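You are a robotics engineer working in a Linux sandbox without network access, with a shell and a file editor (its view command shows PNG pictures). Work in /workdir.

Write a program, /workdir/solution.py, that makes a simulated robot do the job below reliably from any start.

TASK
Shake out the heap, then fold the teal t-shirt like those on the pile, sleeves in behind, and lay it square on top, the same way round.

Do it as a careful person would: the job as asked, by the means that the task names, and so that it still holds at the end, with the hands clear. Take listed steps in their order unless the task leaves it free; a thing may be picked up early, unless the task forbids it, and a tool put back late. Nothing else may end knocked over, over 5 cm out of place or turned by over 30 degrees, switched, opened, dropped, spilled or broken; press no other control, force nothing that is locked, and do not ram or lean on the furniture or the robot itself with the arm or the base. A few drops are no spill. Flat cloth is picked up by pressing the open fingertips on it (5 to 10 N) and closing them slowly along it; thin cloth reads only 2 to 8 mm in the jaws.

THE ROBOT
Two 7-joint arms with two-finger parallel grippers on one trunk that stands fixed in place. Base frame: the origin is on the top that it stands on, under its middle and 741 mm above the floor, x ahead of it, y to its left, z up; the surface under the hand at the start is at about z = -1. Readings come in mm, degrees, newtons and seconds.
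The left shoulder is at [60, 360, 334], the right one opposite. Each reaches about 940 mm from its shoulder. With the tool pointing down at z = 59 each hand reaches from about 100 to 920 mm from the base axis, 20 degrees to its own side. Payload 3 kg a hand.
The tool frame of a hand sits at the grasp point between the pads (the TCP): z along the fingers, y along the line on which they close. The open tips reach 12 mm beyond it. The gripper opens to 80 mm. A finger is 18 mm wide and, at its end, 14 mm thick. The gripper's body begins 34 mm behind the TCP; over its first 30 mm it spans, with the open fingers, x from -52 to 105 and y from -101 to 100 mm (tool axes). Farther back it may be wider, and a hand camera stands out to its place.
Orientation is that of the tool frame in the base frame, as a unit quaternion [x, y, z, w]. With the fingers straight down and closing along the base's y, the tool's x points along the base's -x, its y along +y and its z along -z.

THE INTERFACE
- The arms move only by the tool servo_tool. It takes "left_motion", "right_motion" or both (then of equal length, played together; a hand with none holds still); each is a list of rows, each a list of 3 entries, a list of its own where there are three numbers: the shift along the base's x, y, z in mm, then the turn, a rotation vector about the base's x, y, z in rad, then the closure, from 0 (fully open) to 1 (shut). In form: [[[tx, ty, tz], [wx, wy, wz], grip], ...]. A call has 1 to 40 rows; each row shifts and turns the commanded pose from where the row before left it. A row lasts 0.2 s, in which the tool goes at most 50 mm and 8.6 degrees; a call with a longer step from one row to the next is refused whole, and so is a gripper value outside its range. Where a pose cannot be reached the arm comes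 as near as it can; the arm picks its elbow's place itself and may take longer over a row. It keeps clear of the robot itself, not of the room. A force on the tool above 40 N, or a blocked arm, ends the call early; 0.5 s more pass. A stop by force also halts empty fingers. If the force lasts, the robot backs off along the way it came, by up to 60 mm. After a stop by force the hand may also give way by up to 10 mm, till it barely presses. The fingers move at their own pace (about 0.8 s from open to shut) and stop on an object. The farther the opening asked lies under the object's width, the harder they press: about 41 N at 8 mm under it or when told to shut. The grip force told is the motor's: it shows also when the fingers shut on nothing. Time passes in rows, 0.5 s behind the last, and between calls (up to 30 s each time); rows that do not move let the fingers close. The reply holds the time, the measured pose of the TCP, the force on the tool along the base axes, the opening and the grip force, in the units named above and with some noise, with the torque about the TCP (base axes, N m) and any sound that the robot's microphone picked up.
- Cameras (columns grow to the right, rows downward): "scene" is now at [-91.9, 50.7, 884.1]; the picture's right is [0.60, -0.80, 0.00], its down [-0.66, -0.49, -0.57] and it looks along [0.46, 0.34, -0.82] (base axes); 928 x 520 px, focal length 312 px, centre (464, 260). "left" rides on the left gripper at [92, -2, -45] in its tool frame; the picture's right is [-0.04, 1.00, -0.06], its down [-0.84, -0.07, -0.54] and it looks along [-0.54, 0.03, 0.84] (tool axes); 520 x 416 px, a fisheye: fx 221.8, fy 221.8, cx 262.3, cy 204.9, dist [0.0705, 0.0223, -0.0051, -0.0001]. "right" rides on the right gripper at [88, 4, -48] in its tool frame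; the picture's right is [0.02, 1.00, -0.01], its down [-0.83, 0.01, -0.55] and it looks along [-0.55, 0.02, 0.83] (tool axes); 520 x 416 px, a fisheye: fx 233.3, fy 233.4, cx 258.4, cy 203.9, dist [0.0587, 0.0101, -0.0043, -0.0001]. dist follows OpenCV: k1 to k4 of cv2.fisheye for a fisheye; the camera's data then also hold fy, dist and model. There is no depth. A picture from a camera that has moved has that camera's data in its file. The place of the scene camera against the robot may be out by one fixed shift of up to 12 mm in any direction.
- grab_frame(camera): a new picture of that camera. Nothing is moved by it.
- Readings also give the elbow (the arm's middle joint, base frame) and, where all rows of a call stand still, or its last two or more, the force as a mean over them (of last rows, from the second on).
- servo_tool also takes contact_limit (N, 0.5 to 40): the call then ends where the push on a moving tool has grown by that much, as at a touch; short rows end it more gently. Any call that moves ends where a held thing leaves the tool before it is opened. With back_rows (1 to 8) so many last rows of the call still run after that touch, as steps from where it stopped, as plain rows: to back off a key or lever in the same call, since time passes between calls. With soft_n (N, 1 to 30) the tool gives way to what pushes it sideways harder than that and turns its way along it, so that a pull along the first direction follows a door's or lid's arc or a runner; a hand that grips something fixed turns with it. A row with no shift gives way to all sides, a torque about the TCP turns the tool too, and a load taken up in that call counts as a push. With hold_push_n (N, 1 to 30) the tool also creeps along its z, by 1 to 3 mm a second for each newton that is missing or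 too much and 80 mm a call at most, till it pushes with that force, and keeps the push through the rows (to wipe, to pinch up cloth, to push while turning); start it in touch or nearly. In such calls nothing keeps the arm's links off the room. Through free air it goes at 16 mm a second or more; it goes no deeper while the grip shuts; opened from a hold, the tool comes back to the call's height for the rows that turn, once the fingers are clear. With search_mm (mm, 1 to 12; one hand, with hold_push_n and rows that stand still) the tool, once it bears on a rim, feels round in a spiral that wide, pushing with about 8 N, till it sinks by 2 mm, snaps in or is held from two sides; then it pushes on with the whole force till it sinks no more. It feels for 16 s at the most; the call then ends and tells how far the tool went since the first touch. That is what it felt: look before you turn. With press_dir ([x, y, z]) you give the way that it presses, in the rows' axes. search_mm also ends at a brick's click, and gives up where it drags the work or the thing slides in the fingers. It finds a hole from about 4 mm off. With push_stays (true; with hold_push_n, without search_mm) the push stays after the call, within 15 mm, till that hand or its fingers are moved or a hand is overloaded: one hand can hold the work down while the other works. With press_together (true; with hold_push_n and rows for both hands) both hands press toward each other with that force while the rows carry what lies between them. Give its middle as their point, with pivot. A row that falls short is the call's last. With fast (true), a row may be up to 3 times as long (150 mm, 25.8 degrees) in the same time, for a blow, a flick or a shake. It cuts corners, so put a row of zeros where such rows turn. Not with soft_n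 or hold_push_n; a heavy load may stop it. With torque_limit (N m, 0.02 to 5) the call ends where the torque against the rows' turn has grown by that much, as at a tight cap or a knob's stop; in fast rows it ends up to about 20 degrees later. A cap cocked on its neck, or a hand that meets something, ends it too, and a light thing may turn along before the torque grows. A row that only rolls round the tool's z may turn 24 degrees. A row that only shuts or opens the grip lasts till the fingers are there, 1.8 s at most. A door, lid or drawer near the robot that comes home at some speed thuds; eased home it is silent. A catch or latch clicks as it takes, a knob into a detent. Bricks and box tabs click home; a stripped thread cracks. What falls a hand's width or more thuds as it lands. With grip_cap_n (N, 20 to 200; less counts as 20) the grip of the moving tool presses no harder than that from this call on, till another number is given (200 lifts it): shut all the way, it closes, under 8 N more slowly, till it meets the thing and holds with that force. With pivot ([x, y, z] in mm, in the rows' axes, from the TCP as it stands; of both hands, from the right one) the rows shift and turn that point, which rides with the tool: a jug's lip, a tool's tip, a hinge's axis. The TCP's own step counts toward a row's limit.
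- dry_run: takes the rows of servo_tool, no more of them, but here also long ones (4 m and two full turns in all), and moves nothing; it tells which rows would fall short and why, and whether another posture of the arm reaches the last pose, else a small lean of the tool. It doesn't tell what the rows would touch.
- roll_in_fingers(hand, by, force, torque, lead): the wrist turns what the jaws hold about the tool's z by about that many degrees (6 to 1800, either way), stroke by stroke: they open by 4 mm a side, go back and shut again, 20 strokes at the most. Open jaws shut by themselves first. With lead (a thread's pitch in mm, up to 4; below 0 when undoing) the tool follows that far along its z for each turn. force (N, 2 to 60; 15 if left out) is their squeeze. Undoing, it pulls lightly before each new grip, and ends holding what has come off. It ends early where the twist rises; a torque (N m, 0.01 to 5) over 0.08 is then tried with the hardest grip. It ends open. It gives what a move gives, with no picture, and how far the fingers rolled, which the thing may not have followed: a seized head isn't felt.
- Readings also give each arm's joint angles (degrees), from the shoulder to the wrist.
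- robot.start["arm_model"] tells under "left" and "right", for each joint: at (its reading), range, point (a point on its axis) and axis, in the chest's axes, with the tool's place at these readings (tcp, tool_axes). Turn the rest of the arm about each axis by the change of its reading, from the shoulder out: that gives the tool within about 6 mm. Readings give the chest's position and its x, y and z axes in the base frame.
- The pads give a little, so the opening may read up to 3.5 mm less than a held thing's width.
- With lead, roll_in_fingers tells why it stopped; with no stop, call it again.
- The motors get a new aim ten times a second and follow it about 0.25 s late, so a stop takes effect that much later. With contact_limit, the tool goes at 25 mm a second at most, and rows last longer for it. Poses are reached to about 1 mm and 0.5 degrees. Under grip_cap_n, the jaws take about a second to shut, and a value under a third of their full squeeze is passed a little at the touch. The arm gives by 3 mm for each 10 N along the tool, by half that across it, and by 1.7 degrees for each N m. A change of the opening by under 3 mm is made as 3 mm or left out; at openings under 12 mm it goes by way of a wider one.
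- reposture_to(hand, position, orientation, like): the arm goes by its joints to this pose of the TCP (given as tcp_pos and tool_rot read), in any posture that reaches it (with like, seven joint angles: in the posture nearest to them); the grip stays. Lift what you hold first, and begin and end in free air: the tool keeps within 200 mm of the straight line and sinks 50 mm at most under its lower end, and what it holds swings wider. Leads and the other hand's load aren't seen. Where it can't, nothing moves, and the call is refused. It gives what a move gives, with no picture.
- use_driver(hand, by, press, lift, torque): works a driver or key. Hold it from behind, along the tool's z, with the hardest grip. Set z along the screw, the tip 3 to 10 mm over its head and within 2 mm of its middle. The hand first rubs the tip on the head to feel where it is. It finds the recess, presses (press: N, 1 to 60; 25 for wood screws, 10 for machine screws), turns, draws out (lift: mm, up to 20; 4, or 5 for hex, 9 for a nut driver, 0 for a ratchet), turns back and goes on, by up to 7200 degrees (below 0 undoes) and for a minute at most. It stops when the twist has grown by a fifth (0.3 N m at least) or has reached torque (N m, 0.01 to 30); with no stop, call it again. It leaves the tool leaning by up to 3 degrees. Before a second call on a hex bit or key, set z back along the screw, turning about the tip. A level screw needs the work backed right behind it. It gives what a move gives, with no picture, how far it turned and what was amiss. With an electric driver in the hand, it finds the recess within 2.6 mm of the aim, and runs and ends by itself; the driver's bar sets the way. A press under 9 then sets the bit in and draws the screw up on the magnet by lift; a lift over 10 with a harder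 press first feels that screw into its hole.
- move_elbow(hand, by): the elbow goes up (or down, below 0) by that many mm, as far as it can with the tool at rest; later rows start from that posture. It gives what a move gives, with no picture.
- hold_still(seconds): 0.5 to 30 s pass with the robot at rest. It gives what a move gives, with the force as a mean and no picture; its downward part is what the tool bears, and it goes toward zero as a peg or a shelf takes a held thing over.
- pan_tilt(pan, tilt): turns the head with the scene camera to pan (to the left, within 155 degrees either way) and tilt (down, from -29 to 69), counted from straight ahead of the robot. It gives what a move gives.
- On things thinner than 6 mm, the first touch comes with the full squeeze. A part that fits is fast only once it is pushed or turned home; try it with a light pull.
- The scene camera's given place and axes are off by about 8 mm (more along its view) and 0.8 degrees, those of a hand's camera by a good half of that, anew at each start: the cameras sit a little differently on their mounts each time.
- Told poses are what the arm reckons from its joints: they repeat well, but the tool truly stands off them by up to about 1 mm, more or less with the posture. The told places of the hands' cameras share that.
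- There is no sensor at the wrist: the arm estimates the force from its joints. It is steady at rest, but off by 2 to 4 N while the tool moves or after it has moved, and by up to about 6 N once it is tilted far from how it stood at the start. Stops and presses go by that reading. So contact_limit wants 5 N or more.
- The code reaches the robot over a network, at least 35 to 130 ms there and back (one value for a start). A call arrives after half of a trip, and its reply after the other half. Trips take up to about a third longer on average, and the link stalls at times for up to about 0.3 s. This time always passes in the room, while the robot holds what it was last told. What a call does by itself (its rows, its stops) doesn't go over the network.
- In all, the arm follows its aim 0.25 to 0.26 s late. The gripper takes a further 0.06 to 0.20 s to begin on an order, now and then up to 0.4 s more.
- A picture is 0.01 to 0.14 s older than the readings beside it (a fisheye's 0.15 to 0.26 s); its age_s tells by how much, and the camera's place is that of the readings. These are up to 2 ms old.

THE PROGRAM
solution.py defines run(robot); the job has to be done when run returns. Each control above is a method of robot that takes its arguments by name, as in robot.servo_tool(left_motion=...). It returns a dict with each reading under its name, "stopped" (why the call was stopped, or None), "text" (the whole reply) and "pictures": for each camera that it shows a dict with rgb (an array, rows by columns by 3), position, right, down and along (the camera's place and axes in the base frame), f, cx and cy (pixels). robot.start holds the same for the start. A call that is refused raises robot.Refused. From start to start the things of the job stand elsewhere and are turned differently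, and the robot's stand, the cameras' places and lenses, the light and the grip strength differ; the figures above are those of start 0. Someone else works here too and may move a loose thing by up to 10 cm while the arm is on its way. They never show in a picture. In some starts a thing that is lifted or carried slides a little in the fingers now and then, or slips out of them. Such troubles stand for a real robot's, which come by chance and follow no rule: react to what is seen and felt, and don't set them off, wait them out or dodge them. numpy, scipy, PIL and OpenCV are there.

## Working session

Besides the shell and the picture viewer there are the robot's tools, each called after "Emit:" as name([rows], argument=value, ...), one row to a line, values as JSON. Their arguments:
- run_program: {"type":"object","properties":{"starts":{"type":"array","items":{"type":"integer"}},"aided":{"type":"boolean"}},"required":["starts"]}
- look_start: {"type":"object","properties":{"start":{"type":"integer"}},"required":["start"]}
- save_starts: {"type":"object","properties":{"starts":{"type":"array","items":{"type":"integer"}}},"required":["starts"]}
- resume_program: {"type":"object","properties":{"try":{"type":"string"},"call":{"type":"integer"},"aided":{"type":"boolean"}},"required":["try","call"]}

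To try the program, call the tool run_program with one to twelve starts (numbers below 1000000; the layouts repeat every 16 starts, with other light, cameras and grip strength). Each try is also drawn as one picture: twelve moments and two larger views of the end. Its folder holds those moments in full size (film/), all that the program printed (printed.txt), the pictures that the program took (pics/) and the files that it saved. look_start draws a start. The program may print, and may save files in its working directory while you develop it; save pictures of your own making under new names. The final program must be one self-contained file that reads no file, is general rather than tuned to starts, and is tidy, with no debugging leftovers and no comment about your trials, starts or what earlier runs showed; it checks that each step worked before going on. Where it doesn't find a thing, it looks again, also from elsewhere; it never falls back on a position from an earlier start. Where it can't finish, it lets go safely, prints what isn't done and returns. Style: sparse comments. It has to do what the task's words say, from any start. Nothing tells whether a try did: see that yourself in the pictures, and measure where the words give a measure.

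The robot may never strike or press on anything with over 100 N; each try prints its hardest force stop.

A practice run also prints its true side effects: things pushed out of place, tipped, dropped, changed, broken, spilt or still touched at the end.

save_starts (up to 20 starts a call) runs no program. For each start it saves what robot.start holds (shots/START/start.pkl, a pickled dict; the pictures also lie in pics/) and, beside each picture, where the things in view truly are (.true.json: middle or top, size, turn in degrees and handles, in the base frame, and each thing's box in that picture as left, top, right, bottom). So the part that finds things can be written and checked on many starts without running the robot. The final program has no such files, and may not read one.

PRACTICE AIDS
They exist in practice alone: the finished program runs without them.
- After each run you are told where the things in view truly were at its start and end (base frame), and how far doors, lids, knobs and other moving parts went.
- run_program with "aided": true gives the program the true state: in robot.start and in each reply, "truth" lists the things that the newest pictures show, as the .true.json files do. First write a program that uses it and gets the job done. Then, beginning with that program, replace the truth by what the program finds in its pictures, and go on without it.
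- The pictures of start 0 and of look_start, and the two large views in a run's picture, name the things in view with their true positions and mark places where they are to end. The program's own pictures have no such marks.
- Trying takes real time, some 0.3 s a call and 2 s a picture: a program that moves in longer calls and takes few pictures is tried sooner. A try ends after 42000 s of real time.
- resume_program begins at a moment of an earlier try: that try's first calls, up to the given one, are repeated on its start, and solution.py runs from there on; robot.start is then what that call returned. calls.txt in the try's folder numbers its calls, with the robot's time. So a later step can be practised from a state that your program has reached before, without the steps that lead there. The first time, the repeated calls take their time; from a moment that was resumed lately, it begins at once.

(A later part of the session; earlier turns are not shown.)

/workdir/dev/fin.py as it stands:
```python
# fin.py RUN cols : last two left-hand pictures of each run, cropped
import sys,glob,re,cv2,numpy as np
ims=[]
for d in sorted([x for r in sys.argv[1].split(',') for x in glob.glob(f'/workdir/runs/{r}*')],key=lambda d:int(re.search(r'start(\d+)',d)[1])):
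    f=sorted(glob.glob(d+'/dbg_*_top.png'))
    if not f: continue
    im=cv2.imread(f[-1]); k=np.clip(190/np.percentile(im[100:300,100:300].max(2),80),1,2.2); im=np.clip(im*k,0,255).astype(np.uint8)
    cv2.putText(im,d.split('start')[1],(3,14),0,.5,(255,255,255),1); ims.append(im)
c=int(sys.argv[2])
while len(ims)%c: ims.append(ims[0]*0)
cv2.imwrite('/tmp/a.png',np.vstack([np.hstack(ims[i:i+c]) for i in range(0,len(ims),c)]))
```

Emit:
run_program(starts=[176,177,178,179,180,181,182,183,184,185,186,187], aided=true)

```text
start 176: the program ran to its end; ended at 297 s after 139 calls; force stops 0; side effects: none; picture: runs/088_start176/film.png
truly, at the start (base frame, mm): teal t-shirt middle [365.0, 460.0, 31.0], its own corners (two of the hem, then the upper outer ends) [[289.0, 437.0, 0.0], [357.0, 462.0, 0.0], [436.0, 376.0, 0.0], [294.0, 522.0, 0.0]], the middle of its top edge [451.0, 458.0, 4.0], 21% lying open; centre cap middle [239.0, 645.0, 18.0], turned 101.0 degrees; clock movement middle [296.0, 733.0, 31.0], turned -79.0 degrees; hour hand middle [192.0, 622.0, 16.0], turned -169.0 degrees; dial nut middle [227.0, 704.0, 16.0], turned 101.0 degrees; hour marker middle [158.0, 558.0, 15.0], turned 101.0 degrees; yellow towel middle [488.0, -278.0, 23.0], its own corners [[384.0, -259.0, 21.0], [464.0, -347.0, 0.0], [582.0, -244.0, 0.0], [415.0, -225.0, 0.0]], 19% lying open; quarter marker middle [150.0, 598.0, 15.0], turned 101.0 degrees; clock parts board middle [213.0, 671.0, 8.0], turned -79.0 degrees; hour marker middle [143.0, 637.0, 15.0], turned 101.0 degrees; rubber washer middle [216.0, 763.0, 15.0], turned 101.0 degrees; hour marker middle [117.0, 550.0, 15.0], turned 101.0 degrees; hour marker middle [135.0, 676.0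, 15.0], turned 101.0 degrees
truly, at the end (base frame, mm): teal t-shirt middle [-87.0, 612.0, 40.0], its own corners (two of the hem, then the upper outer ends) [[-20.0, 680.0, 37.0], [-8.0, 588.0, 47.0], [-87.0, 678.0, 27.0], [-55.0, 586.0, 32.0]], the middle of its top edge [20.0, 651.0, 41.0], 27% lying open; folded teal t-shirt middle [-76.0, 628.0, 23.0]; folded teal t-shirt middle [-73.0, 637.0, 7.0]; quarter marker middle [86.0, 708.0, 15.0], turned 101.0 degrees; hour marker middle [79.0, 747.0, 15.0], turned 101.0 degrees; hour marker middle [94.0, 668.0, 15.0], turned 101.0 degrees; hour marker middle [101.0, 629.0, 15.0], turned 101.0 degrees; quarter marker middle [109.0, 590.0, 15.0], turned 101.0 degrees; quarter marker middle [127.0, 715.0, 15.0], turned 101.0 degrees; hour marker middle [120.0, 755.0, 15.0], turned 101.0 degrees; hour marker middle [135.0, 676.0, 15.0], turned 101.0 degrees; hour marker middle [143.0, 637.0, 15.0], turned 101.0 degrees; hour marker middle [117.0, 550.0, 15.0], turned 101.0 degrees; quarter marker middle [150.0, 598.0, 15.0], turned 101.0 degrees; minute hand middle [171.0, 733.0, 16.0], turned -169.0 degrees; hour marker middle [158.0, 558.0, 15.0], turned 101.0 degrees
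The shirt lies folded on the pile.

start 177: the program ran to its end; ended at 302 s after 141 calls; force stops 0; side effects: none; picture: runs/088_start177/film.png
truly, at the start (base frame, mm): teal t-shirt middle [388.0, 415.0, 27.0], its own corners (two of the hem, then the upper outer ends) [[314.0, 386.0, -4.0], [380.0, 416.0, -4.0], [465.0, 336.0, -4.0], [312.0, 471.0, -4.0]], the middle of its top edge [474.0, 419.0, 0.0], 21% lying open; centre cap middle [272.0, 620.0, 14.0], turned 96.0 degrees; hour hand middle [224.0, 600.0, 12.0], turned -174.0 degrees; hour marker middle [184.0, 540.0, 10.0], turned 96.0 degrees; quarter marker middle [180.0, 580.0, 10.0], turned 96.0 degrees; dial nut middle [265.0, 680.0, 12.0], turned 96.0 degrees; clock movement middle [336.0, 703.0, 26.0], turned -84.0 degrees; clock parts board middle [249.0, 648.0, 3.0], turned -84.0 degrees; hour marker middle [176.0, 619.0, 10.0], turned 96.0 degrees; hour marker middle [143.0, 535.0, 10.0], turned 96.0 degrees; quarter marker middle [138.0, 575.0, 10.0], turned 96.0 degrees; hour marker middle [171.0, 659.0, 10.0], turned 96.0 degrees; hour marker middle [134.0, 615.0, 10.0], turned 96.0 degrees; rubber washer middle [259.0, 739.0, 11.0], turned 96.0 degrees; minute hand middle [211.0, 713.0, 12.0], turned -174.0 degrees; quarter marker middle [167.0, 699.0, 10.0], turned 96.0 degrees
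truly, at the end (base frame, mm): teal t-shirt middle [-47.0, 565.0, 36.0], its own corners (two of the hem, then the upper outer ends) [[24.0, 642.0, 29.0], [45.0, 524.0, 37.0], [-28.0, 615.0, 23.0], [-24.0, 523.0, 30.0]], the middle of its top edge [54.0, 602.0, 34.0], 26% lying open; folded teal t-shirt middle [-33.0, 568.0, 18.0]; folded teal t-shirt middle [-29.0, 575.0, 2.0]; hour marker middle [129.0, 655.0, 10.0], turned 96.0 degrees; hour marker middle [134.0, 615.0, 10.0], turned 96.0 degrees; quarter marker middle [125.0, 694.0, 10.0], turned 96.0 degrees; quarter marker middle [138.0, 575.0, 10.0], turned 96.0 degrees; hour marker middle [120.0, 734.0, 10.0], turned 96.0 degrees; hour marker middle [143.0, 535.0, 10.0], turned 96.0 degrees; hour marker middle [171.0, 659.0, 10.0], turned 96.0 degrees; hour marker middle [176.0, 619.0, 10.0], turned 96.0 degrees; quarter marker middle [167.0, 699.0, 10.0], turned 96.0 degrees; quarter marker middle [180.0, 580.0, 10.0], turned 96.0 degrees; yellow towel middle [448.0, -320.0, 20.0], its own corners [[347.0, -290.0, 19.0], [418.0, -387.0, -4.0], [544.0, -293.0, -4.0], [380.0, -259.0, -4.0]], 19% lying open; hour marker middle [162.0, 739.0, 10.0], turned 96.0 degrees; hour marker middle [184.0, 540.0, 10.0], turned 96.0 degrees
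The shirt lies folded on the pile.

start 178: the program ran to its end; ended at 296 s after 142 calls; force stops 0; side effects: none; picture: runs/088_start178/film.png
truly, at the start (base frame, mm): teal t-shirt middle [291.0, 349.0, 30.0], its own corners (two of the hem, then the upper outer ends) [[216.0, 376.0, 0.0], [286.0, 356.0, 0.0], [298.0, 239.0, -1.0], [271.0, 442.0, -1.0]], the middle of its top edge [359.0, 296.0, 3.0], 21% lying open; centre cap middle [288.0, 632.0, 17.0], turned 90.0 degrees; hour hand middle [238.0, 618.0, 15.0], turned 180.0 degrees; hour marker middle [191.0, 562.0, 14.0], turned 90.0 degrees; clock movement middle [361.0, 707.0, 30.0], turned -90.0 degrees; dial nut middle [288.0, 692.0, 16.0], turned 90.0 degrees; quarter marker middle [192.0, 602.0, 14.0], turned 90.0 degrees; clock parts board middle [268.0, 662.0, 7.0], turned -90.0 degrees; hour marker middle [149.0, 563.0, 14.0], turned 90.0 degrees; hour marker middle [192.0, 642.0, 14.0], turned 90.0 degrees
truly, at the end (base frame, mm): teal t-shirt middle [-37.0, 637.0, 40.0], its own corners (two of the hem, then the upper outer ends) [[58.0, 699.0, 42.0], [36.0, 584.0, 39.0], [-11.0, 674.0, 33.0], [-24.0, 603.0, 38.0]], the middle of its top edge [77.0, 627.0, 38.0], 27% lying open; folded teal t-shirt middle [-18.0, 632.0, 22.0]; hour marker middle [150.0, 683.0, 14.0], turned 90.0 degrees; quarter marker middle [150.0, 723.0, 14.0], turned 90.0 degrees; hour marker middle [150.0, 643.0, 14.0], turned 90.0 degrees; hour marker middle [150.0, 763.0, 14.0], turned 90.0 degrees; quarter marker middle [150.0, 603.0, 14.0], turned 90.0 degrees; hour marker middle [149.0, 563.0, 14.0], turned 90.0 degrees; hour marker middle [192.0, 682.0, 14.0], turned 90.0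 degrees; yellow towel middle [354.0, -322.0, 22.0], its own corners [[256.0, -283.0, 20.0], [317.0, -385.0, -1.0], [453.0, -306.0, -1.0], [293.0, -256.0, -1.0]], 19% lying open; quarter marker middle [192.0, 722.0, 14.0], turned 90.0 degrees; hour marker middle [192.0, 642.0, 14.0], turned 90.0 degrees; hour marker middle [192.0, 762.0, 14.0], turned 90.0 degrees; quarter marker middle [192.0, 602.0, 14.0], turned 90.0 degrees; hour marker middle [191.0, 562.0, 14.0], turned 90.0 degrees; hour hand middle [238.0, 618.0, 15.0], turned 180.0 degrees
The shirt lies folded on the pile.

start 179: the program ran to its end; ended at 287 s after 142 calls; force stops 0; side effects: none; picture: runs/088_start179/film.png
truly, at the start (base frame, mm): teal t-shirt middle [516.0, 381.0, 27.0], its own corners (two of the hem, then the upper outer ends) [[438.0, 365.0, -3.0], [509.0, 383.0, -3.0], [579.0, 290.0, -4.0], [451.0, 449.0, -4.0]], the middle of its top edge [602.0, 370.0, 0.0], 21% lying open; hour marker middle [348.0, 582.0, 11.0], turned 92.0 degrees; hour marker middle [306.0, 581.0, 11.0], turned 92.0 degrees; quarter marker middle [347.0, 622.0, 11.0], turned 92.0 degrees; hour hand middle [392.0, 639.0, 12.0], turned -178.0 degrees; quarter marker middle [305.0, 621.0, 11.0], turned 92.0 degrees; centre cap middle [442.0, 655.0, 14.0], turned 92.0 degrees; hour marker middle [346.0, 662.0, 11.0], turned 92.0 degrees; hour marker middle [304.0, 661.0, 11.0], turned 92.0 degrees; clock parts board middle [421.0, 684.0, 4.0], turned -88.0 degrees; hour marker middle [345.0, 702.0, 11.0], turned 92.0 degrees; dial nut middle [440.0, 715.0, 13.0], turned 92.0 degrees; hour marker middle [303.0, 701.0, 11.0], turned 92.0 degrees; quarter marker middle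 [343.0, 742.0, 11.0], turned 92.0 degrees; quarter marker middle [301.0, 741.0, 11.0], turned 92.0 degrees; clock movement middle [513.0, 732.0, 27.0], turned -88.0 degrees
truly, at the end (base frame, mm): teal t-shirt middle [116.0, 651.0, 38.0], its own corners (two of the hem, then the upper outer ends) [[210.0, 690.0, 44.0], [182.0, 592.0, 42.0], [146.0, 721.0, 27.0], [124.0, 627.0, 35.0]], the middle of its top edge [220.0, 623.0, 36.0], 24% lying open; folded teal t-shirt middle [127.0, 649.0, 19.0]; folded teal t-shirt middle [134.0, 655.0, 3.0]; hour marker middle [303.0, 701.0, 11.0], turned 92.0 degrees; quarter marker middle [301.0, 741.0, 11.0], turned 92.0 degrees; hour marker middle [304.0, 661.0, 11.0], turned 92.0 degrees; hour marker middle [300.0, 781.0, 11.0], turned 92.0 degrees; quarter marker middle [305.0, 621.0, 11.0], turned 92.0 degrees; hour marker middle [345.0, 702.0, 11.0], turned 92.0 degrees; quarter marker middle [343.0, 742.0, 11.0], turned 92.0 degrees; hour marker middle [306.0, 581.0, 11.0], turned 92.0 degrees; hour marker middle [346.0, 662.0, 11.0], turned 92.0 degrees; quarter marker middle [347.0, 622.0, 11.0], turned 92.0 degrees; hour marker middle [348.0, 582.0, 11.0], turned 92.0 degrees; yellow towel middle [449.0, -322.0, 20.0], its own corners [[353.0, -278.0, 17.0], [408.0, -383.0, -4.0], [548.0, -312.0, -4.0], [392.0, -252.0, -4.0]], 19% lying open; minute hand middle [389.0, 752.0, 12.0], turned -178.0 degrees
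The shirt lies folded on the pile.

start 180: the program ran to its end; ended at 293 s after 138 calls; force stops 0; side effects: none; picture: runs/088_start180/film.png
truly, at the start (base frame, mm): teal t-shirt middle [388.0, 273.0, 24.0], its own corners (two of the hem, then the upper outer ends) [[312.0, 253.0, -6.0], [381.0, 276.0, -6.0], [456.0, 186.0, -6.0], [320.0, 338.0, -6.0]], the middle of its top edge [475.0, 268.0, -2.0], 21% lying open; centre cap middle [461.0, 518.0, 12.0], turned 82.0 degrees; hour hand middle [409.0, 511.0, 10.0], turned 172.0 degrees; dial nut middle [469.0, 577.0, 10.0], turned 82.0 degrees; quarter marker middle [361.0, 502.0, 8.0], turned 82.0 degrees; hour marker middle [367.0, 541.0, 8.0], turned 82.0 degrees; hour marker middle [356.0, 462.0, 8.0], turned 82.0 degrees; clock parts board middle [445.0, 550.0, 1.0], turned -98.0 degrees; hour marker middle [373.0, 581.0, 8.0], turned 82.0 degrees; quarter marker middle [320.0, 508.0, 8.0], turned 82.0 degrees; clock movement middle [544.0, 581.0, 24.0], turned -98.0 degrees; hour marker middle [326.0, 547.0, 8.0], turned 82.0 degrees; quarter marker middle [379.0, 620.0, 8.0], turned 82.0 degrees; hour marker middle [314.0, 468.0, 8.0], turned 82.0 degrees; minute hand middle [425.0, 622.0, 10.0], turned 172.0 degrees; rubber washer middle [478.0, 636.0, 9.0], turned 82.0 degrees
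truly, at the end (base frame, mm): teal t-shirt middle [149.0, 564.0, 34.0], its own corners (two of the hem, then the upper outer ends) [[244.0, 611.0, 34.0], [234.0, 521.0, 31.0], [179.0, 607.0, 20.0], [159.0, 499.0, 30.0]], the middle of its top edge [260.0, 570.0, 32.0], 26% lying open; folded teal t-shirt middle [158.0, 564.0, 15.0]; folded teal t-shirt middle [165.0, 569.0, 0.0]; hour marker middle [331.0, 587.0, 8.0], turned 82.0 degrees; quarter marker middle [337.0, 626.0, 8.0], turned 82.0 degrees; hour marker middle [326.0, 547.0, 8.0], turned 82.0 degrees; hour marker middle [343.0, 666.0, 8.0], turned 82.0 degrees; quarter marker middle [320.0, 508.0, 8.0], turned 82.0 degrees; hour marker middle [373.0, 581.0, 8.0], turned 82.0 degrees; quarter marker middle [379.0, 620.0, 8.0], turned 82.0 degrees; hour marker middle [367.0, 541.0, 8.0], turned 82.0 degrees; hour marker middle [314.0, 468.0, 8.0], turned 82.0 degrees; yellow towel middle [392.0, -436.0, 17.0], its own corners [[301.0, -385.0, 14.0], [347.0, -494.0, -7.0], [492.0, -435.0, -7.0], [341.0, -362.0, -7.0]], 19% lying open; quarter marker middle [361.0, 502.0, 8.0], turned 82.0 degrees; hour marker middle [356.0, 462.0, 8.0], turned 82.0 degrees; minute hand middle [425.0, 622.0, 10.0], turned 172.0 degrees
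The shirt lies folded on the pile.

start 181: the program ran to its end; ended at 287 s after 137 calls; force stops 0; side effects: none; picture: runs/088_start181/film.png
truly, at the start (base frame, mm): teal t-shirt middle [483.0, 270.0, 25.0], its own corners (two of the hem, then the upper outer ends) [[409.0, 297.0, -5.0], [478.0, 276.0, -5.0], [489.0, 160.0, -5.0], [463.0, 362.0, -5.0]], the middle of its top edge [551.0, 216.0, -1.0], 20% lying open; centre cap middle [450.0, 508.0, 12.0], turned 83.0 degrees; dial nut middle [458.0, 567.0, 11.0], turned 83.0 degrees; hour hand middle [399.0, 499.0, 11.0], turned 173.0 degrees; hour marker middle [356.0, 529.0, 9.0], turned 83.0 degrees; hour marker middle [361.0, 569.0, 9.0], turned 83.0 degrees; quarter marker middle [351.0, 490.0, 9.0], turned 83.0 degrees; clock parts board middle [434.0, 540.0, 2.0], turned -97.0 degrees; minute hand middle [413.0, 612.0, 11.0], turned 173.0 degrees; quarter marker middle [366.0, 609.0, 9.0], turned 83.0 degrees; rubber washer middle [465.0, 627.0, 10.0], turned 83.0 degrees; clock movement middle [532.0, 573.0, 25.0], turned -97.0 degrees; hour marker middle [315.0, 534.0, 9.0], turned 83.0 degrees; hour marker middle [347.0, 450.0, 9.0], turned 83.0 degrees; hour marker middle [319.0, 574.0, 9.0], turned 83.0 degrees; quarter marker middle [310.0, 495.0, 9.0], turned 83.0 degrees
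truly, at the end (base frame, mm): teal t-shirt middle [129.0, 550.0, 35.0], its own corners (two of the hem, then the upper outer ends) [[217.0, 589.0, 35.0], [198.0, 484.0, 36.0], [168.0, 589.0, 24.0], [140.0, 516.0, 29.0]], the middle of its top edge [233.0, 528.0, 32.0], 24% lying open; folded teal t-shirt middle [144.0, 554.0, 16.0]; folded teal t-shirt middle [151.0, 561.0, 1.0]; hour marker middle [319.0, 574.0, 9.0], turned 83.0 degrees; quarter marker middle [324.0, 614.0, 9.0], turned 83.0 degrees; hour marker middle [315.0, 534.0, 9.0], turned 83.0 degrees; hour marker middle [329.0, 653.0, 9.0], turned 83.0 degrees; quarter marker middle [310.0, 495.0, 9.0], turned 83.0 degrees; hour marker middle [361.0, 569.0, 9.0], turned 83.0 degrees; quarter marker middle [366.0, 609.0, 9.0], turned 83.0 degrees; hour marker middle [305.0, 455.0, 9.0], turned 83.0 degrees; hour marker middle [356.0, 529.0, 9.0], turned 83.0 degrees; yellow towel middle [403.0, -448.0, 18.0], its own corners [[310.0, -398.0, 15.0], [359.0, -506.0, -6.0], [503.0, -444.0, -6.0], [350.0, -375.0, -6.0]], 19% lying open; quarter marker middle [351.0, 490.0, 9.0], turned 83.0 degrees; hour marker middle [347.0, 450.0, 9.0], turned 83.0 degrees; minute hand middle [413.0, 612.0, 11.0], turned 173.0 degrees
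The shirt lies folded on the pile.

start 182: the program ran to its end; ended at 303 s after 138 calls; force stops 0; side effects: none; picture: runs/088_start182/film.png
truly, at the start (base frame, mm): teal t-shirt middle [467.0, 244.0, 26.0], its own corners (two of the hem, then the upper outer ends) [[388.0, 254.0, -5.0], [461.0, 248.0, -5.0], [497.0, 137.0, -5.0], [428.0, 330.0, -5.0]], the middle of its top edge [545.0, 205.0, -1.0], 21% lying open; centre cap middle [418.0, 514.0, 13.0], turned 86.0 degrees; dial nut middle [422.0, 574.0, 11.0], turned 86.0 degrees; hour hand middle [367.0, 503.0, 11.0], turned 176.0 degrees; hour marker middle [326.0, 570.0, 10.0], turned 86.0 degrees; hour marker middle [323.0, 531.0, 10.0], turned 86.0 degrees; clock parts board middle [400.0, 546.0, 3.0], turned -94.0 degrees; minute hand middle [375.0, 616.0, 11.0], turned 176.0 degrees; quarter marker middle [328.0, 610.0, 10.0], turned 86.0 degrees; quarter marker middle [320.0, 491.0, 10.0], turned 86.0 degrees; rubber washer middle [426.0, 634.0, 10.0], turned 86.0 degrees; clock movement middle [496.0, 584.0, 26.0], turned -94.0 degrees; hour marker middle [284.0, 573.0, 10.0], turned 86.0 degrees; hour marker middle [281.0, 533.0, 10.0], turned 86.0 degrees; hour marker middle [331.0, 650.0, 10.0], turned 86.0 degrees; hour marker middle [318.0, 451.0, 10.0], turned 86.0 degrees
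truly, at the end (base frame, mm): teal t-shirt middle [88.0, 627.0, 34.0], its own corners (two of the hem, then the upper outer ends) [[182.0, 693.0, 35.0], [162.0, 579.0, 36.0], [107.0, 697.0, 22.0], [88.0, 597.0, 33.0]], the middle of its top edge [196.0, 632.0, 40.0], 25% lying open; folded teal t-shirt middle [106.0, 610.0, 16.0]; hour marker middle [289.0, 653.0, 10.0], turned 86.0 degrees; quarter marker middle [286.0, 613.0, 10.0], turned 86.0 degrees; hour marker middle [284.0, 573.0, 10.0], turned 86.0 degrees; hour marker middle [281.0, 533.0, 10.0], turned 86.0 degrees; hour marker middle [331.0, 650.0, 10.0], turned 86.0 degrees; quarter marker middle [328.0, 610.0, 10.0], turned 86.0 degrees; yellow towel middle [426.0, -442.0, 18.0], its own corners [[331.0, -398.0, 16.0], [386.0, -503.0, -5.0], [526.0, -432.0, -5.0], [370.0, -372.0, -5.0]], 19% lying open; hour marker middle [326.0, 570.0, 10.0], turned 86.0 degrees; quarter marker middle [279.0, 493.0, 10.0], turned 86.0 degrees; hour marker middle [323.0, 531.0, 10.0], turned 86.0 degrees; minute hand middle [375.0, 616.0, 11.0], turned 176.0 degrees; hour marker middle [276.0, 453.0, 10.0], turned 86.0 degrees; quarter marker middle [320.0, 491.0, 10.0], turned 86.0 degrees; hour marker middle [318.0, 451.0, 10.0], turned 86.0 degrees
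The shirt lies folded on the pile.

start 183: the program ran to its end; ended at 372 s after 171 calls; force stops 0; side effects: none; picture: runs/088_start183/film.png
truly, at the start (base frame, mm): teal t-shirt middle [375.0, 449.0, 28.0], its own corners (two of the hem, then the upper outer ends) [[299.0, 426.0, -2.0], [368.0, 451.0, -2.0], [446.0, 365.0, -3.0], [304.0, 511.0, -3.0]], the middle of its top edge [462.0, 447.0, 2.0], 21% lying open; hour marker middle [212.0, 636.0, 12.0], turned 96.0 degrees; hour marker middle [170.0, 632.0, 12.0], turned 96.0 degrees; quarter marker middle [208.0, 676.0, 12.0], turned 96.0 degrees; quarter marker middle [166.0, 671.0, 12.0], turned 96.0 degrees; hour hand middle [252.0, 697.0, 13.0], turned -174.0 degrees; centre cap middle [300.0, 717.0, 15.0], turned 96.0 degrees; hour marker middle [203.0, 716.0, 12.0], turned 96.0 degrees; yellow towel middle [476.0, -223.0, 21.0], its own corners [[374.0, -197.0, 18.0], [447.0, -290.0, -3.0], [573.0, -196.0, -3.0], [408.0, -165.0, -3.0]], 19% lying open; hour marker middle [162.0, 711.0, 12.0], turned 96.0 degrees
truly, at the end (base frame, mm): teal t-shirt middle [-13.0, 679.0, 37.0], its own corners (two of the hem, then the upper outer ends) [[61.0, 763.0, 32.0], [81.0, 606.0, 40.0], [14.0, 738.0, 31.0], [-9.0, 689.0, 29.0]], the middle of its top edge [91.0, 672.0, 38.0], 28% lying open; folded teal t-shirt middle [-9.0, 684.0, 20.0]; hour marker middle [157.0, 751.0, 12.0], turned 96.0 degrees; quarter marker middle [153.0, 791.0, 12.0], turned 96.0 degrees; hour marker middle [162.0, 711.0, 12.0], turned 96.0 degrees; hour marker middle [148.0, 830.0, 12.0], turned 96.0 degrees; quarter marker middle [166.0, 671.0, 12.0], turned 96.0 degrees; hour marker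 middle [170.0, 632.0, 12.0], turned 96.0 degrees; hour marker middle [199.0, 755.0, 12.0], turned 96.0 degrees; quarter marker middle [194.0, 795.0, 12.0], turned 96.0 degrees; hour marker middle [203.0, 716.0, 12.0], turned 96.0 degrees; hour marker middle [190.0, 835.0, 12.0], turned 96.0 degrees; quarter marker middle [208.0, 676.0, 12.0], turned 96.0 degrees; hour marker middle [212.0, 636.0, 12.0], turned 96.0 degrees; minute hand middle [239.0, 809.0, 13.0], turned -174.0 degrees; hour hand middle [252.0, 697.0, 13.0], turned -174.0 degrees
The shirt lies folded on the pile.

start 184: the program ran to its end; ended at 281 s after 130 calls; force stops 0; side effects: none; picture: runs/088_start184/film.png
truly, at the start (base frame, mm): teal t-shirt middle [411.0, 272.0, 23.0], its own corners (two of the hem, then the upper outer ends) [[337.0, 302.0, -7.0], [406.0, 279.0, -7.0], [413.0, 162.0, -7.0], [393.0, 365.0, -7.0]], the middle of its top edge [477.0, 216.0, -3.0], 21% lying open; centre cap middle [364.0, 552.0, 10.0], turned 81.0 degrees; hour hand middle [312.0, 545.0, 9.0], turned 171.0 degrees; dial nut middle [373.0, 611.0, 9.0], turned 81.0 degrees; clock movement middle [448.0, 615.0, 23.0], turned -99.0 degrees; quarter marker middle [264.0, 537.0, 7.0], turned 81.0 degrees; hour marker middle [271.0, 576.0, 7.0], turned 81.0 degrees; clock parts board middle [349.0, 584.0, 0.0], turned -99.0 degrees; hour marker middle [258.0, 497.0, 7.0], turned 81.0 degrees; hour marker middle [277.0, 616.0, 7.0], turned 81.0 degrees; rubber washer middle [382.0, 670.0, 8.0], turned 81.0 degrees; minute hand middle [330.0, 657.0, 9.0], turned 171.0 degrees; quarter marker middle [223.0, 543.0, 7.0], turned 81.0 degrees; quarter marker middle [283.0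, 656.0, 7.0], turned 81.0 degrees; hour marker middle [229.0, 583.0, 7.0], turned 81.0 degrees; hour marker middle [217.0, 504.0, 7.0], turned 81.0 degrees
truly, at the end (base frame, mm): teal t-shirt middle [42.0, 646.0, 34.0], its own corners (two of the hem, then the upper outer ends) [[125.0, 667.0, 32.0], [95.0, 605.0, 24.0], [70.0, 685.0, 25.0], [71.0, 591.0, 40.0]], the middle of its top edge [149.0, 622.0, 33.0], 25% lying open; folded teal t-shirt middle [57.0, 630.0, 16.0]; quarter marker middle [241.0, 662.0, 7.0], turned 81.0 degrees; hour marker middle [248.0, 702.0, 7.0], turned 81.0 degrees; hour marker middle [235.0, 623.0, 7.0], turned 81.0 degrees; hour marker middle [229.0, 583.0, 7.0], turned 81.0 degrees; yellow towel middle [285.0, -401.0, 16.0], its own corners [[194.0, -349.0, 13.0], [239.0, -458.0, -8.0], [385.0, -401.0, -8.0], [235.0, -327.0, -8.0]], 19% lying open; quarter marker middle [223.0, 543.0, 7.0], turned 81.0 degrees; quarter marker middle [283.0, 656.0, 7.0], turned 81.0 degrees; hour marker middle [289.0, 695.0, 7.0], turned 81.0 degrees; hour marker middle [277.0, 616.0, 7.0], turned 81.0 degrees; hour marker middle [271.0, 576.0, 7.0], turned 81.0 degrees; hour marker middle [217.0, 504.0, 7.0], turned 81.0 degrees; quarter marker middle [264.0, 537.0, 7.0], turned 81.0 degrees; minute hand middle [330.0, 657.0, 9.0], turned 171.0 degrees; hour marker middle [258.0, 497.0, 7.0], turned 81.0 degrees
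The shirt lies folded on the pile.

start 185: the program ran to its end; ended at 297 s after 137 calls; force stops 0; side effects: none; picture: runs/088_start185/film.png
truly, at the start (base frame, mm): teal t-shirt middle [447.0, 231.0, 32.0], its own corners (two of the hem, then the upper outer ends) [[370.0, 250.0, 1.0], [442.0, 237.0, 1.0], [465.0, 123.0, 1.0], [417.0, 321.0, 1.0]], the middle of its top edge [520.0, 185.0, 5.0], 20% lying open; centre cap middle [383.0, 494.0, 19.0], turned 82.0 degrees; dial nut middle [392.0, 553.0, 17.0], turned 82.0 degrees; hour hand middle [332.0, 487.0, 17.0], turned 172.0 degrees; clock movement middle [466.0, 557.0, 32.0], turned -98.0 degrees; clock parts board middle [368.0, 526.0, 9.0], turned -98.0 degrees; rubber washer middle [401.0, 612.0, 16.0], turned 82.0 degrees; hour marker middle [290.0, 518.0, 16.0], turned 82.0 degrees; quarter marker middle [284.0, 478.0, 16.0], turned 82.0 degrees; hour marker middle [295.0, 557.0, 16.0], turned 82.0 degrees; minute hand middle [348.0, 599.0, 17.0], turned 172.0 degrees; hour marker middle [278.0, 439.0, 16.0], turned 82.0 degrees; quarter marker middle [301.0, 597.0, 16.0], turned 82.0 degrees; hour marker middle [248.0, 524.0, 16.0], turned 82.0 degrees; quarter marker middle [242.0, 484.0, 16.0], turned 82.0 degrees; hour marker middle [254.0, 563.0, 16.0], turned 82.0 degrees
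truly, at the end (base frame, mm): teal t-shirt middle [61.0, 575.0, 41.0], its own corners (two of the hem, then the upper outer ends) [[156.0, 605.0, 40.0], [143.0, 533.0, 41.0], [123.0, 625.0, 30.0], [52.0, 521.0, 36.0]], the middle of its top edge [168.0, 543.0, 38.0], 25% lying open; folded teal t-shirt middle [74.0, 569.0, 22.0]; folded teal t-shirt middle [81.0, 573.0, 7.0]; quarter marker middle [260.0, 603.0, 16.0], turned 82.0 degrees; hour marker middle [265.0, 643.0, 16.0], turned 77.0 degrees; hour marker middle [254.0, 563.0, 16.0], turned 82.0 degrees; hour marker middle [248.0, 524.0, 16.0], turned 82.0 degrees; yellow towel middle [313.0, -460.0, 24.0], its own corners [[221.0, -408.0, 22.0], [268.0, -517.0, 1.0], [413.0, -459.0, 1.0], [262.0, -386.0, 1.0]], 19% lying open; quarter marker middle [242.0, 484.0, 16.0], turned 82.0 degrees; quarter marker middle [301.0, 597.0, 16.0], turned 82.0 degrees; hour marker middle [295.0, 557.0, 16.0], turned 82.0 degrees; hour marker middle [307.0, 636.0, 16.0], turned 82.0 degrees; hour marker middle [290.0, 518.0, 16.0], turned 82.0 degrees; hour marker middle [236.0, 445.0, 16.0], turned 82.0 degrees; quarter marker middle [284.0, 478.0, 16.0], turned 82.0 degrees; minute hand middle [338.0, 602.0, 14.0], turned 152.0 degrees
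The shirt lies folded on the pile.

start 186: the program ran to its end; ended at 317 s after 142 calls; force stops 0; side effects: none; picture: runs/088_start186/film.png
truly, at the start (base frame, mm): teal t-shirt middle [331.0, 378.0, 22.0], its own corners (two of the hem, then the upper outer ends) [[256.0, 353.0, -9.0], [324.0, 380.0, -9.0], [404.0, 295.0, -9.0], [259.0, 438.0, -9.0]], the middle of its top edge [418.0, 378.0, -5.0], 21% lying open; centre cap middle [214.0, 629.0, 9.0], turned 99.0 degrees; clock movement middle [275.0, 714.0, 22.0], turned -81.0 degrees; hour hand middle [167.0, 607.0, 7.0], turned -171.0 degrees
truly, at the end (base frame, mm): teal t-shirt middle [-110.0, 646.0, 32.0], its own corners (two of the hem, then the upper outer ends) [[-23.0, 721.0, 35.0], [-27.0, 619.0, 31.0], [-96.0, 703.0, 19.0], [-102.0, 616.0, 31.0]], the middle of its top edge [-3.0, 666.0, 32.0], 26% lying open; folded teal t-shirt middle [-93.0, 652.0, 14.0]; folded teal t-shirt middle [-88.0, 660.0, -2.0]; hour marker middle [58.0, 737.0, 6.0], turned 99.0 degrees; quarter marker middle [64.0, 697.0, 6.0], turned 99.0 degrees; hour marker middle [70.0, 658.0, 6.0], turned 99.0 degrees; hour marker middle [76.0, 618.0, 6.0], turned 99.0 degrees; hour marker middle [100.0, 743.0, 6.0], turned 99.0 degrees; quarter marker middle [106.0, 703.0, 6.0], turned 99.0 degrees; hour marker middle [112.0, 664.0, 6.0], turned 99.0 degrees; quarter marker middle [82.0, 579.0, 6.0], turned 99.0 degrees; yellow towel middle [424.0, -304.0, 14.0], its own corners [[322.0, -280.0, 12.0], [397.0, -372.0, -9.0], [520.0, -274.0, -9.0], [354.0, -248.0, -9.0]], 19% lying open; hour marker middle [118.0, 624.0, 6.0], turned 99.0 degrees; hour marker middle [88.0, 539.0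, 6.0], turned 99.0 degrees; minute hand middle [150.0, 719.0, 7.0], turned -171.0 degrees; quarter marker middle [124.0, 585.0, 6.0], turned 99.0 degrees
The shirt lies folded on the pile.

start 187: the program ran to its end; ended at 143 s after 73 calls; force stops 0; side effects: none; picture: runs/088_start187/film.png
truly, at the start (base frame, mm): teal t-shirt middle [338.0, 477.0, 23.0], its own corners (two of the hem, then the upper outer ends) [[262.0, 454.0, -7.0], [330.0, 479.0, -7.0], [409.0, 393.0, -8.0], [267.0, 539.0, -8.0]], the middle of its top edge [424.0, 475.0, -4.0], 20% lying open; centre cap middle [184.0, 664.0, 10.0], turned 103.0 degrees; clock movement middle [238.0, 754.0, 23.0], turned -77.0 degrees; dial nut middle [170.0, 722.0, 9.0], turned 103.0 degrees; hour hand middle [139.0, 639.0, 8.0], turned -167.0 degrees; hour marker middle [107.0, 574.0, 7.0], turned 103.0 degrees; clock parts board middle [158.0, 689.0, 0.0], turned -77.0 degrees; quarter marker middle [98.0, 613.0, 7.0], turned 103.0 degrees; hour marker middle [89.0, 651.0, 7.0], turned 103.0 degrees; rubber washer middle [156.0, 781.0, 7.0], turned 103.0 degrees
truly, at the end (base frame, mm): teal t-shirt middle [393.0, 166.0, 16.0], its own corners (two of the hem, then the upper outer ends) [[460.0, 92.0, 5.0], [340.0, 60.0, -7.0], [482.0, 205.0, 0.0], [342.0, 141.0, -8.0]], the middle of its top edge [436.0, 272.0, -7.0], 24% lying open
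Setback in shaking out and halving the shirt: the cloth slipped out of the fingers
Setback in shaking out and halving the shirt: the cloth slipped out of the fingers
Not done: shaking out and halving the shirt, folding the first side, folding the second side, laying it on the pile, squaring it, smoothing it
```

```bash
cd /workdir && python3 dev/r.py 088 && python3 dev/st.py 088 all && grep -v "^VAR" runs/088_start187/log.txt | cut -c1-220 | tail -75
```

```text
== 176 
    chk83/0 taut215 taut214 slv[243,222] neck[222,0] c1=81[123,238] pk222x166
    print 9 -54 shown 92 over 34 top 36 | (-92,54)(-118,-105)(99,-115)(68,50) top 91 tip(10,48) neck(91,-53)
    print 5 -19 shown 94 over 18 top 29 | (-96,77)(-118,-91)(93,-94)(78,74) top 71 tip(11,48) neck(95,-20)
    print 3 -18 shown 95 over 17 top 17 | (-101,76)(-120,-91)(91,-95)(83,76) top 61 tip(12,49) neck(98,-20)
== 177 
    chk100/0 taut202 taut193 taut189 slv[220,245] neck[221,11] c1=75[105,237] pk221x164
    print 0 -45 shown 93 over 32 top 31 | (-93,57)(-110,-110)(98,-113)(78,50) top 86 tip(16,40) neck(92,-40)
    print -1 6 shown 97 over 16 top 23 | (-100,72)(-107,-81)(96,-87)(83,86) top 75 tip(19,41) neck(96,10)
    print -1 6 shown 97 over 10 top 16 | (-102,79)(-107,-83)(94,-89)(83,91) top 57 tip(21,41) neck(97,9)
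== 178 
    chk100/0 taut198 taut190 slv[234,227] neck[225,1] c1=80[112,229] pk225x160
    print 8 -59 shown 94 over 36 top 38 | (-109,-100)(114,-99)(72,50)(-103,50) top 95 tip(7,32) neck(95,-51)
    print 7 -1 shown 91 over 14 top 30 | (-111,-73)(88,-83)(81,89)(-101,98) top 79 tip(10,43) neck(97,4)
    print 3 -2 shown 93 over 14 top 18 | (-111,-76)(86,-87)(76,94)(-104,99) top 62 tip(8,44) neck(98,1)
== 179 
    chk81/0 taut199 taut206 slv[220,240] neck[219,7] c1=82[113,232] pk219x148
    print 10 -39 shown 88 over 18 top 39 | (-110,-90)(111,-97)(94,40)(-89,55) top 86 tip(18,68) neck(95,-52)
    print 12 -2 shown 92 over 14 top 37 | (-108,-79)(90,-91)(97,62)(-85,84) top 76 tip(13,69) neck(93,-20)
    print 10 -2 shown 94 over 11 top 23 | (-109,-78)(89,-92)(95,69)(-88,86) top 58 tip(15,69) neck(96,-22)
== 180 
    chk91/0 taut206 taut204 slv[245,229] neck[212,-2] c1=71[109,238] pk212x166
    print 8 -20 shown 94 over 23 top 38 | (-109,57)(-96,-101)(103,-94)(80,64) top 74 tip(13,40) neck(96,-9)
    print 6 6 shown 94 over 15 top 33 | (-111,64)(-94,-92)(99,-80)(87,78) top 68 tip(13,37) neck(95,11)
    print 5 6 shown 97 over 14 top 19 | (-114,68)(-93,-94)(100,-80)(80,89) top 55 tip(13,39) neck(98,13)
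== 181 
    chk96/0 taut220 taut223 slv[244,227] neck[213,10] c1=74[113,219] pk213x163
    print 3 -34 shown 87 over 29 top 39 | (-101,-86)(77,-112)(87,40)(-94,71) top 84 tip(22,41) neck(85,-34)
    print 6 -1 shown 77 over 17 top 34 | (-109,-66)(78,-86)(95,54)(-94,82) top 73 tip(23,42) neck(89,-9)
    print 9 -2 shown 86 over 13 top 25 | (-110,-67)(81,-86)(97,69)(-97,86) top 59 tip(24,41) neck(94,-13)
== 182 
    chk100/0 taut204 taut204 slv[231,241] neck[216,-0] c1=76[109,240] pk216x163
    print -1 -55 shown 91 over 30 top 40 | (-109,45)(-114,-103)(95,-112)(73,41) top 86 tip(14,49) neck(88,-46)
    print -2 4 shown 98 over 21 top 36 | (-119,86)(-111,-69)(95,-58)(90,88) top 72 tip(8,83) neck(88,14)
    print -2 3 shown 99 over 16 top 21 | (-121,87)(-110,-71)(93,-63)(89,93) top 54 tip(6,84) neck(89,12)
== 183 
    chk98/0 taut209 taut203 slv[245,236] neck[220,-21] jaws93 c1=93[114,261] pk220x176
    print -0 -94 shown 53 over 36 top 37 | (-65,58)(-114,-100)(108,-120)(86,37) top 87 tip(32,48) neck(95,-99)
    print 3 -46 shown 94 over 29 top 30 | (-111,-79)(97,-112)(104,69)(-77,90) top 70 tip(34,54) neck(96,-50)
    print 2 -34 shown 95 over 21 top 26 | (-112,-76)(100,-101)(103,75)(-74,94) top 67 tip(34,54) neck(97,-32)
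    print 1 -26 shown 97 over 14 top 16 | (-87,99)(-112,-71)(96,-97)(106,89) top 56 tip(35,53) neck(98,-25)
== 184 
    chk98/0 taut209 taut209 slv[233,212] neck[218,8] c1=72[123,216] pk218x164
    print 19 3 shown 67 over 25 top 46 | (-105,69)(-86,-83)(89,-76)(94,61) top 79 tip(17,45) neck(92,-20)
    print 10 12 shown 81 over 16 top 25 | (-100,88)(-97,-70)(99,-70)(93,81) top 55 tip(17,46) neck(98,-14)
== 185 
    chk100/0 taut206 taut211 slv[231,243] neck[220,13] c1=74[105,244] pk220x180
    print 6 -33 shown 88 over 23 top 53 | (-105,-90)(86,-114)(74,46)(-104,58) top 96 tip(29,61) neck(89,-47)
    print 4 -0 shown 96 over 18 top 41 | (-106,-80)(97,-81)(91,67)(-106,74) top 82 tip(34,61) neck(94,-9)
    print 4 -0 shown 97 over 12 top 24 | (-108,-81)(96,-84)(94,70)(-109,80) top 64 tip(35,61) neck(98,-7)
== 186 
    chk100/0 taut201 taut194 slv[226,235] neck[213,0] c1=77[101,238] pk213x167
    print -2 -37 shown 97 over 30 top 40 | (-102,65)(-116,-97)(96,-111)(80,51) top 71 tip(14,46) neck(90,-45)
    print -3 -0 shown 95 over 25 top 36 | (-103,80)(-119,-83)(89,-92)(84,71) top 65 tip(12,47) neck(94,-9)
    print -4 -0 shown 99 over 17 top 22 | (-104,84)(-119,-86)(89,-93)(88,74) top 53 tip(12,47) neck(95,-8)
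== 187 
    chk81/0 taut199 !!SETBACK the cloth slipped out of the fingers  chk96/0 !!SETBACK the cloth slipped out of the fingers 
start    c1    pk first  wmean  wmax outer inner  fold neckx necky  nrel  turn thick shown
  176    82   166   -54   169   171    76   -95  -120    98   -20   -12    -1    27    96
  177    75   165   -45   171   180    91   -89  -107    97     9    10     1    27    97
  178    80   161   -60   178   186    99   -87  -111    98     1    -6    -2    28    94
  179    82   149   -40   162   178    86   -92  -109    96   -22   -18    -4    25    95
  180    71   167   -20   166   183    89   -94  -114    98    13    17     5    29    98
  181    74   164   -34   154   172    86   -86  -110    94   -13   -14    -5    33    86
  182    77   163   -56   157   164    93   -71  -121    89    12     0     2    27    99
  183    93   177   -95   178   196    99   -97  -112    98   -25   -30    -5    26    98
  184    73   164     4   154   158    88   -70  -100    98   -14   -21    -1    26    81
  185    74   181   -34   158   164    80   -84  -109    98    -7    -3    -2    31    97
  186    77   167   -38   168   177    84   -93  -119    95    -8    -3    -2    26    99
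  181    78   166   -43   165   175    88   -87  -112    96    -7    -7    -1    28    95
    3     6     8    24     8    11     7     9     6     3    13    13     3     2     6
  176    71   149   -95   154   158    76   -97  -121    89   -25   -30    -5    25    81
  186    93   181     4   178   196    99   -70  -100    98    13    17     5    33    99
left_finger_gap: 0.0
left_grip_force: 18.8
left_joint angles: [-2.7, -45.9, 6.4, 145.5, 4.8, 80.2, 6.5]
left_elbow: [-109.0, 342.9, 613.0]
  .let_go<run t=96/804 l[371, 328, 421] g59.5 f[0, 1, -2] q[-3, -46, 6, 146, 5, 80, 6] 
  .rise<let_go t=97/817 l[371, 328, 421] g59.5 f[0, 1, -1] q[-3, -46, 6, 146, 5, 80, 6] 
  .let_go<run t=98/842 r[364, 186, 197] g59.5 f[0, 0, 0] q[39, 24, 24, 109, -12, 49, 9] 
  .rise<let_go t=99/852 r[364, 186, 197] g59.5 f[0, 0, 0] q[39, 24, 24, 109, -12, 49, 9] 
t: 98.7
left_tcp_pos: [371.0, 327.6, 421.3]
left_tool_rot: [-0.048, 0.999, -0.001, -0.001]
left_contact_force: [0.2, 0.7, -1.5]
left_moment: [-0.02, 0.11, -0.11]
left_finger_gap: 59.5
left_grip_force: 0.0
left_joint angles: [-2.7, -45.9, 6.4, 145.5, 4.8, 80.2, 6.5]
left_elbow: [-109.0, 342.9, 613.0]
  .travel<park t=100/853 l[353, 422, 322] g59.5 f[0, 0, 1] q[-10, -47, -2, 161, -2, 65, 1] 
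  .travel<look t=103/855 r[415, 50, 346] g79.4 f[-2, 3, 1] q[28, 8, 16, 105, 13, 83, 41] 
   truth corners (280,79,3)(377,1,4)(492,91,27)(378,268,4) top 74 own (401,57,-7)(314,96,-7)(342,204,6)(408,155,-8) neck (439,48,47) open 0.24
work [500.0, 134.5]
corners [384.8, 249.5] [379.5, 23.1]
  .travel<take_corners t=106/858 l[363, 425, 312] g59.5 f[0, -1, 0] q[-10, -43, -2, 160, -2, 63, 1] 
  .travel<take_corners t=110/861 r[380, 23, 157] g43.8 f[-1, 1, 3] q[31, 9, 19, 137, -5, 34, 10] 
   truth corners (280,79,3)(377,1,4)(492,91,27)(378,268,4) top 74 own (401,57,-7)(314,96,-7)(342,204,6)(408,155,-8) neck (439,48,47) open 0.24
check 96.7 0.0
  .pinch<take_corners t=114/924 r[380, 24, 12] g29.0 f[0, 2, 5] q[36, 31, 11, 134, -18, 16, 19] STOP stopped in row 9 (right hand): the held thing left the tool; the commanded pose is now the
  .pinch<take_corners t=116/976 r[380, 24, 11] g6.6 f[0, 0, 14] q[37, 31, 10, 134, -18, 16, 20] 
  .take_corners<free_hem t=118/1027 r[379, 9, 47] g5.2 f[0, 4, 0] q[5, 33, 29, 144, -43, -9, -17] 
  .travel<pinch t=121/1093 l[385, 250, 157] g43.8 f[1, 0, -1] q[16, -15, 3, 166, 2, 29, -29] 
  .pinch<take_corners t=125/1187 l[384, 249, 7] g1.0 f[0, -1, 1] q[17, 20, 1, 162, -3, -2, -25] 
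  .rise<hang t=126/1218 l[384, 249, 177] g1.0 f[1, -1, -2] q[13, -19, 6, 166, 5, 33, -31] r[379, 8, 217] g5.2 f[-2, 2, -1] q[-54, 30, 94, 149, -34, 20, -22] 
  .hang<shake_out t=129/1270 l[376, 264, 422] g0.7 f[2, -1, -2] q[3, -43, 11, 143, 7, 79, 15] r[404, -15, 422] g4.9 f[-1, 5, 1] q[-82, 20, 134, 120, -15, 75, 52] 
straighten right [-81.9, 20.3, 133.5, 119.6, -15.1, 75.2, 51.7] [-81.9, 20.3, 133.5, 119.6, -15.1, 75.2, 51.7]
  .draw_taut<hang t=130/1295 l[376, 274, 421] g0.3 f[4, -4, -2] q[3, -43, 10, 144, 7, 79, 14] r[404, -25, 422] g4.9 f[-1, 4, 3] q[-82, 22, 134, 121, -17, 75, 52] STOP stopped in row 4 (left hand): the force on the tool c
SETBACK the cloth slipped out of the fingers Traceback (most recent call last):
  File "solution.py", line 1103, in run
    steps[at][0]()
    ~~~~~~~~~~~~^^
  File "solution.py", line 848, in fold_hem
    hem, outline = self.free_hem()
                   ~~~~~~~~~~~~~^^
  File "solution.py", line 791, in free_hem
    self.shake_out()
    ~~~~~~~~~~~~~~^^
  File "solution.py", line 764, in shake_out
    half = self.hang(430, 140, True)
  File "solution.py", line 688, in hang
    half = self.draw_taut(height) if spread else self.span()
           ~~~~~~~~~~~~~~^^^^^^^^
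  File "solution.py", line 673, in draw_taut
    self.arms.go(self.abreast(self.work, 270, (-110, height, 0)), step=5, contact_limit=5)
    ~~~~~~~~~~~~^^^^^^^^^^^^^^^^^^^^^^^^^^^^^^^^^^^^^^^^^^^^^^^^^^^^^^^^^^^^^^^^^^^^^^^^^^
  File "solution.py", line 380, in go
    raise Setback("the cloth slipped out of the fingers")
<run_path>.Setback: the cloth slipped out of the fingers

  .rise<trail t=131/1312 r[404, -25, 479] g4.9 f[0, 5, 0] q[-81, 23, 134, 113, -16, 84, 52] 
straighten right [-80.6, 22.7, 134.4, 112.6, -16.1, 83.6, 52.0] [42.5, -14.7, 1.6, 113.2, 0.5, 81.2, 37.9]
  .travel<trail t=138/1416 r[377, 61, 472] g4.5 f[1, 0, 2] q[48, -6, 4, 105, 0, 81, 0] 
  .trail<let_go t=139/1445 r[370, 126, 257] g4.5 f[-2, 0, 2] q[50, 10, 8, 118, -2, 52, 2] 
t: 139.4
left_tcp_pos: [376.1, 274.4, 421.4]
left_tool_rot: [-0.048, 0.999, 0.0, -0.002]
left_contact_force: [2.6, 0.1, -2.8]
left_moment: [0.08, 0.38, -0.07]
left_finger_gap: 0.7
left_grip_force: 27.0
left_joint angles: [2.6, -43.2, 9.6, 143.6, 6.7, 79.4, 13.8]
left_elbow: [-98.0, 352.9, 620.0]
rig
  .let_go<run t=141/1463 l[376, 274, 421] g60.2 f[3, 0, -2] q[3, -43, 10, 144, 7, 79, 14] 
  .rise<let_go t=141/1472 l[376, 274, 421] g60.2 f[3, 0, -2] q[3, -43, 10, 144, 7, 79, 14] 
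  .let_go<run t=143/1491 r[370, 126, 257] g59.8 f[-2, 0, 2] q[50, 10, 8, 118, -2, 52, 2] 
  .rise<let_go t=143/1499 r[370, 126, 257] g59.8 f[-2, 0, 2] q[50, 10, 8, 118, -2, 52, 2] 
```

```bash
cd /workdir && python3 dev/fin.py 088 4
```

```text
(no output)
```

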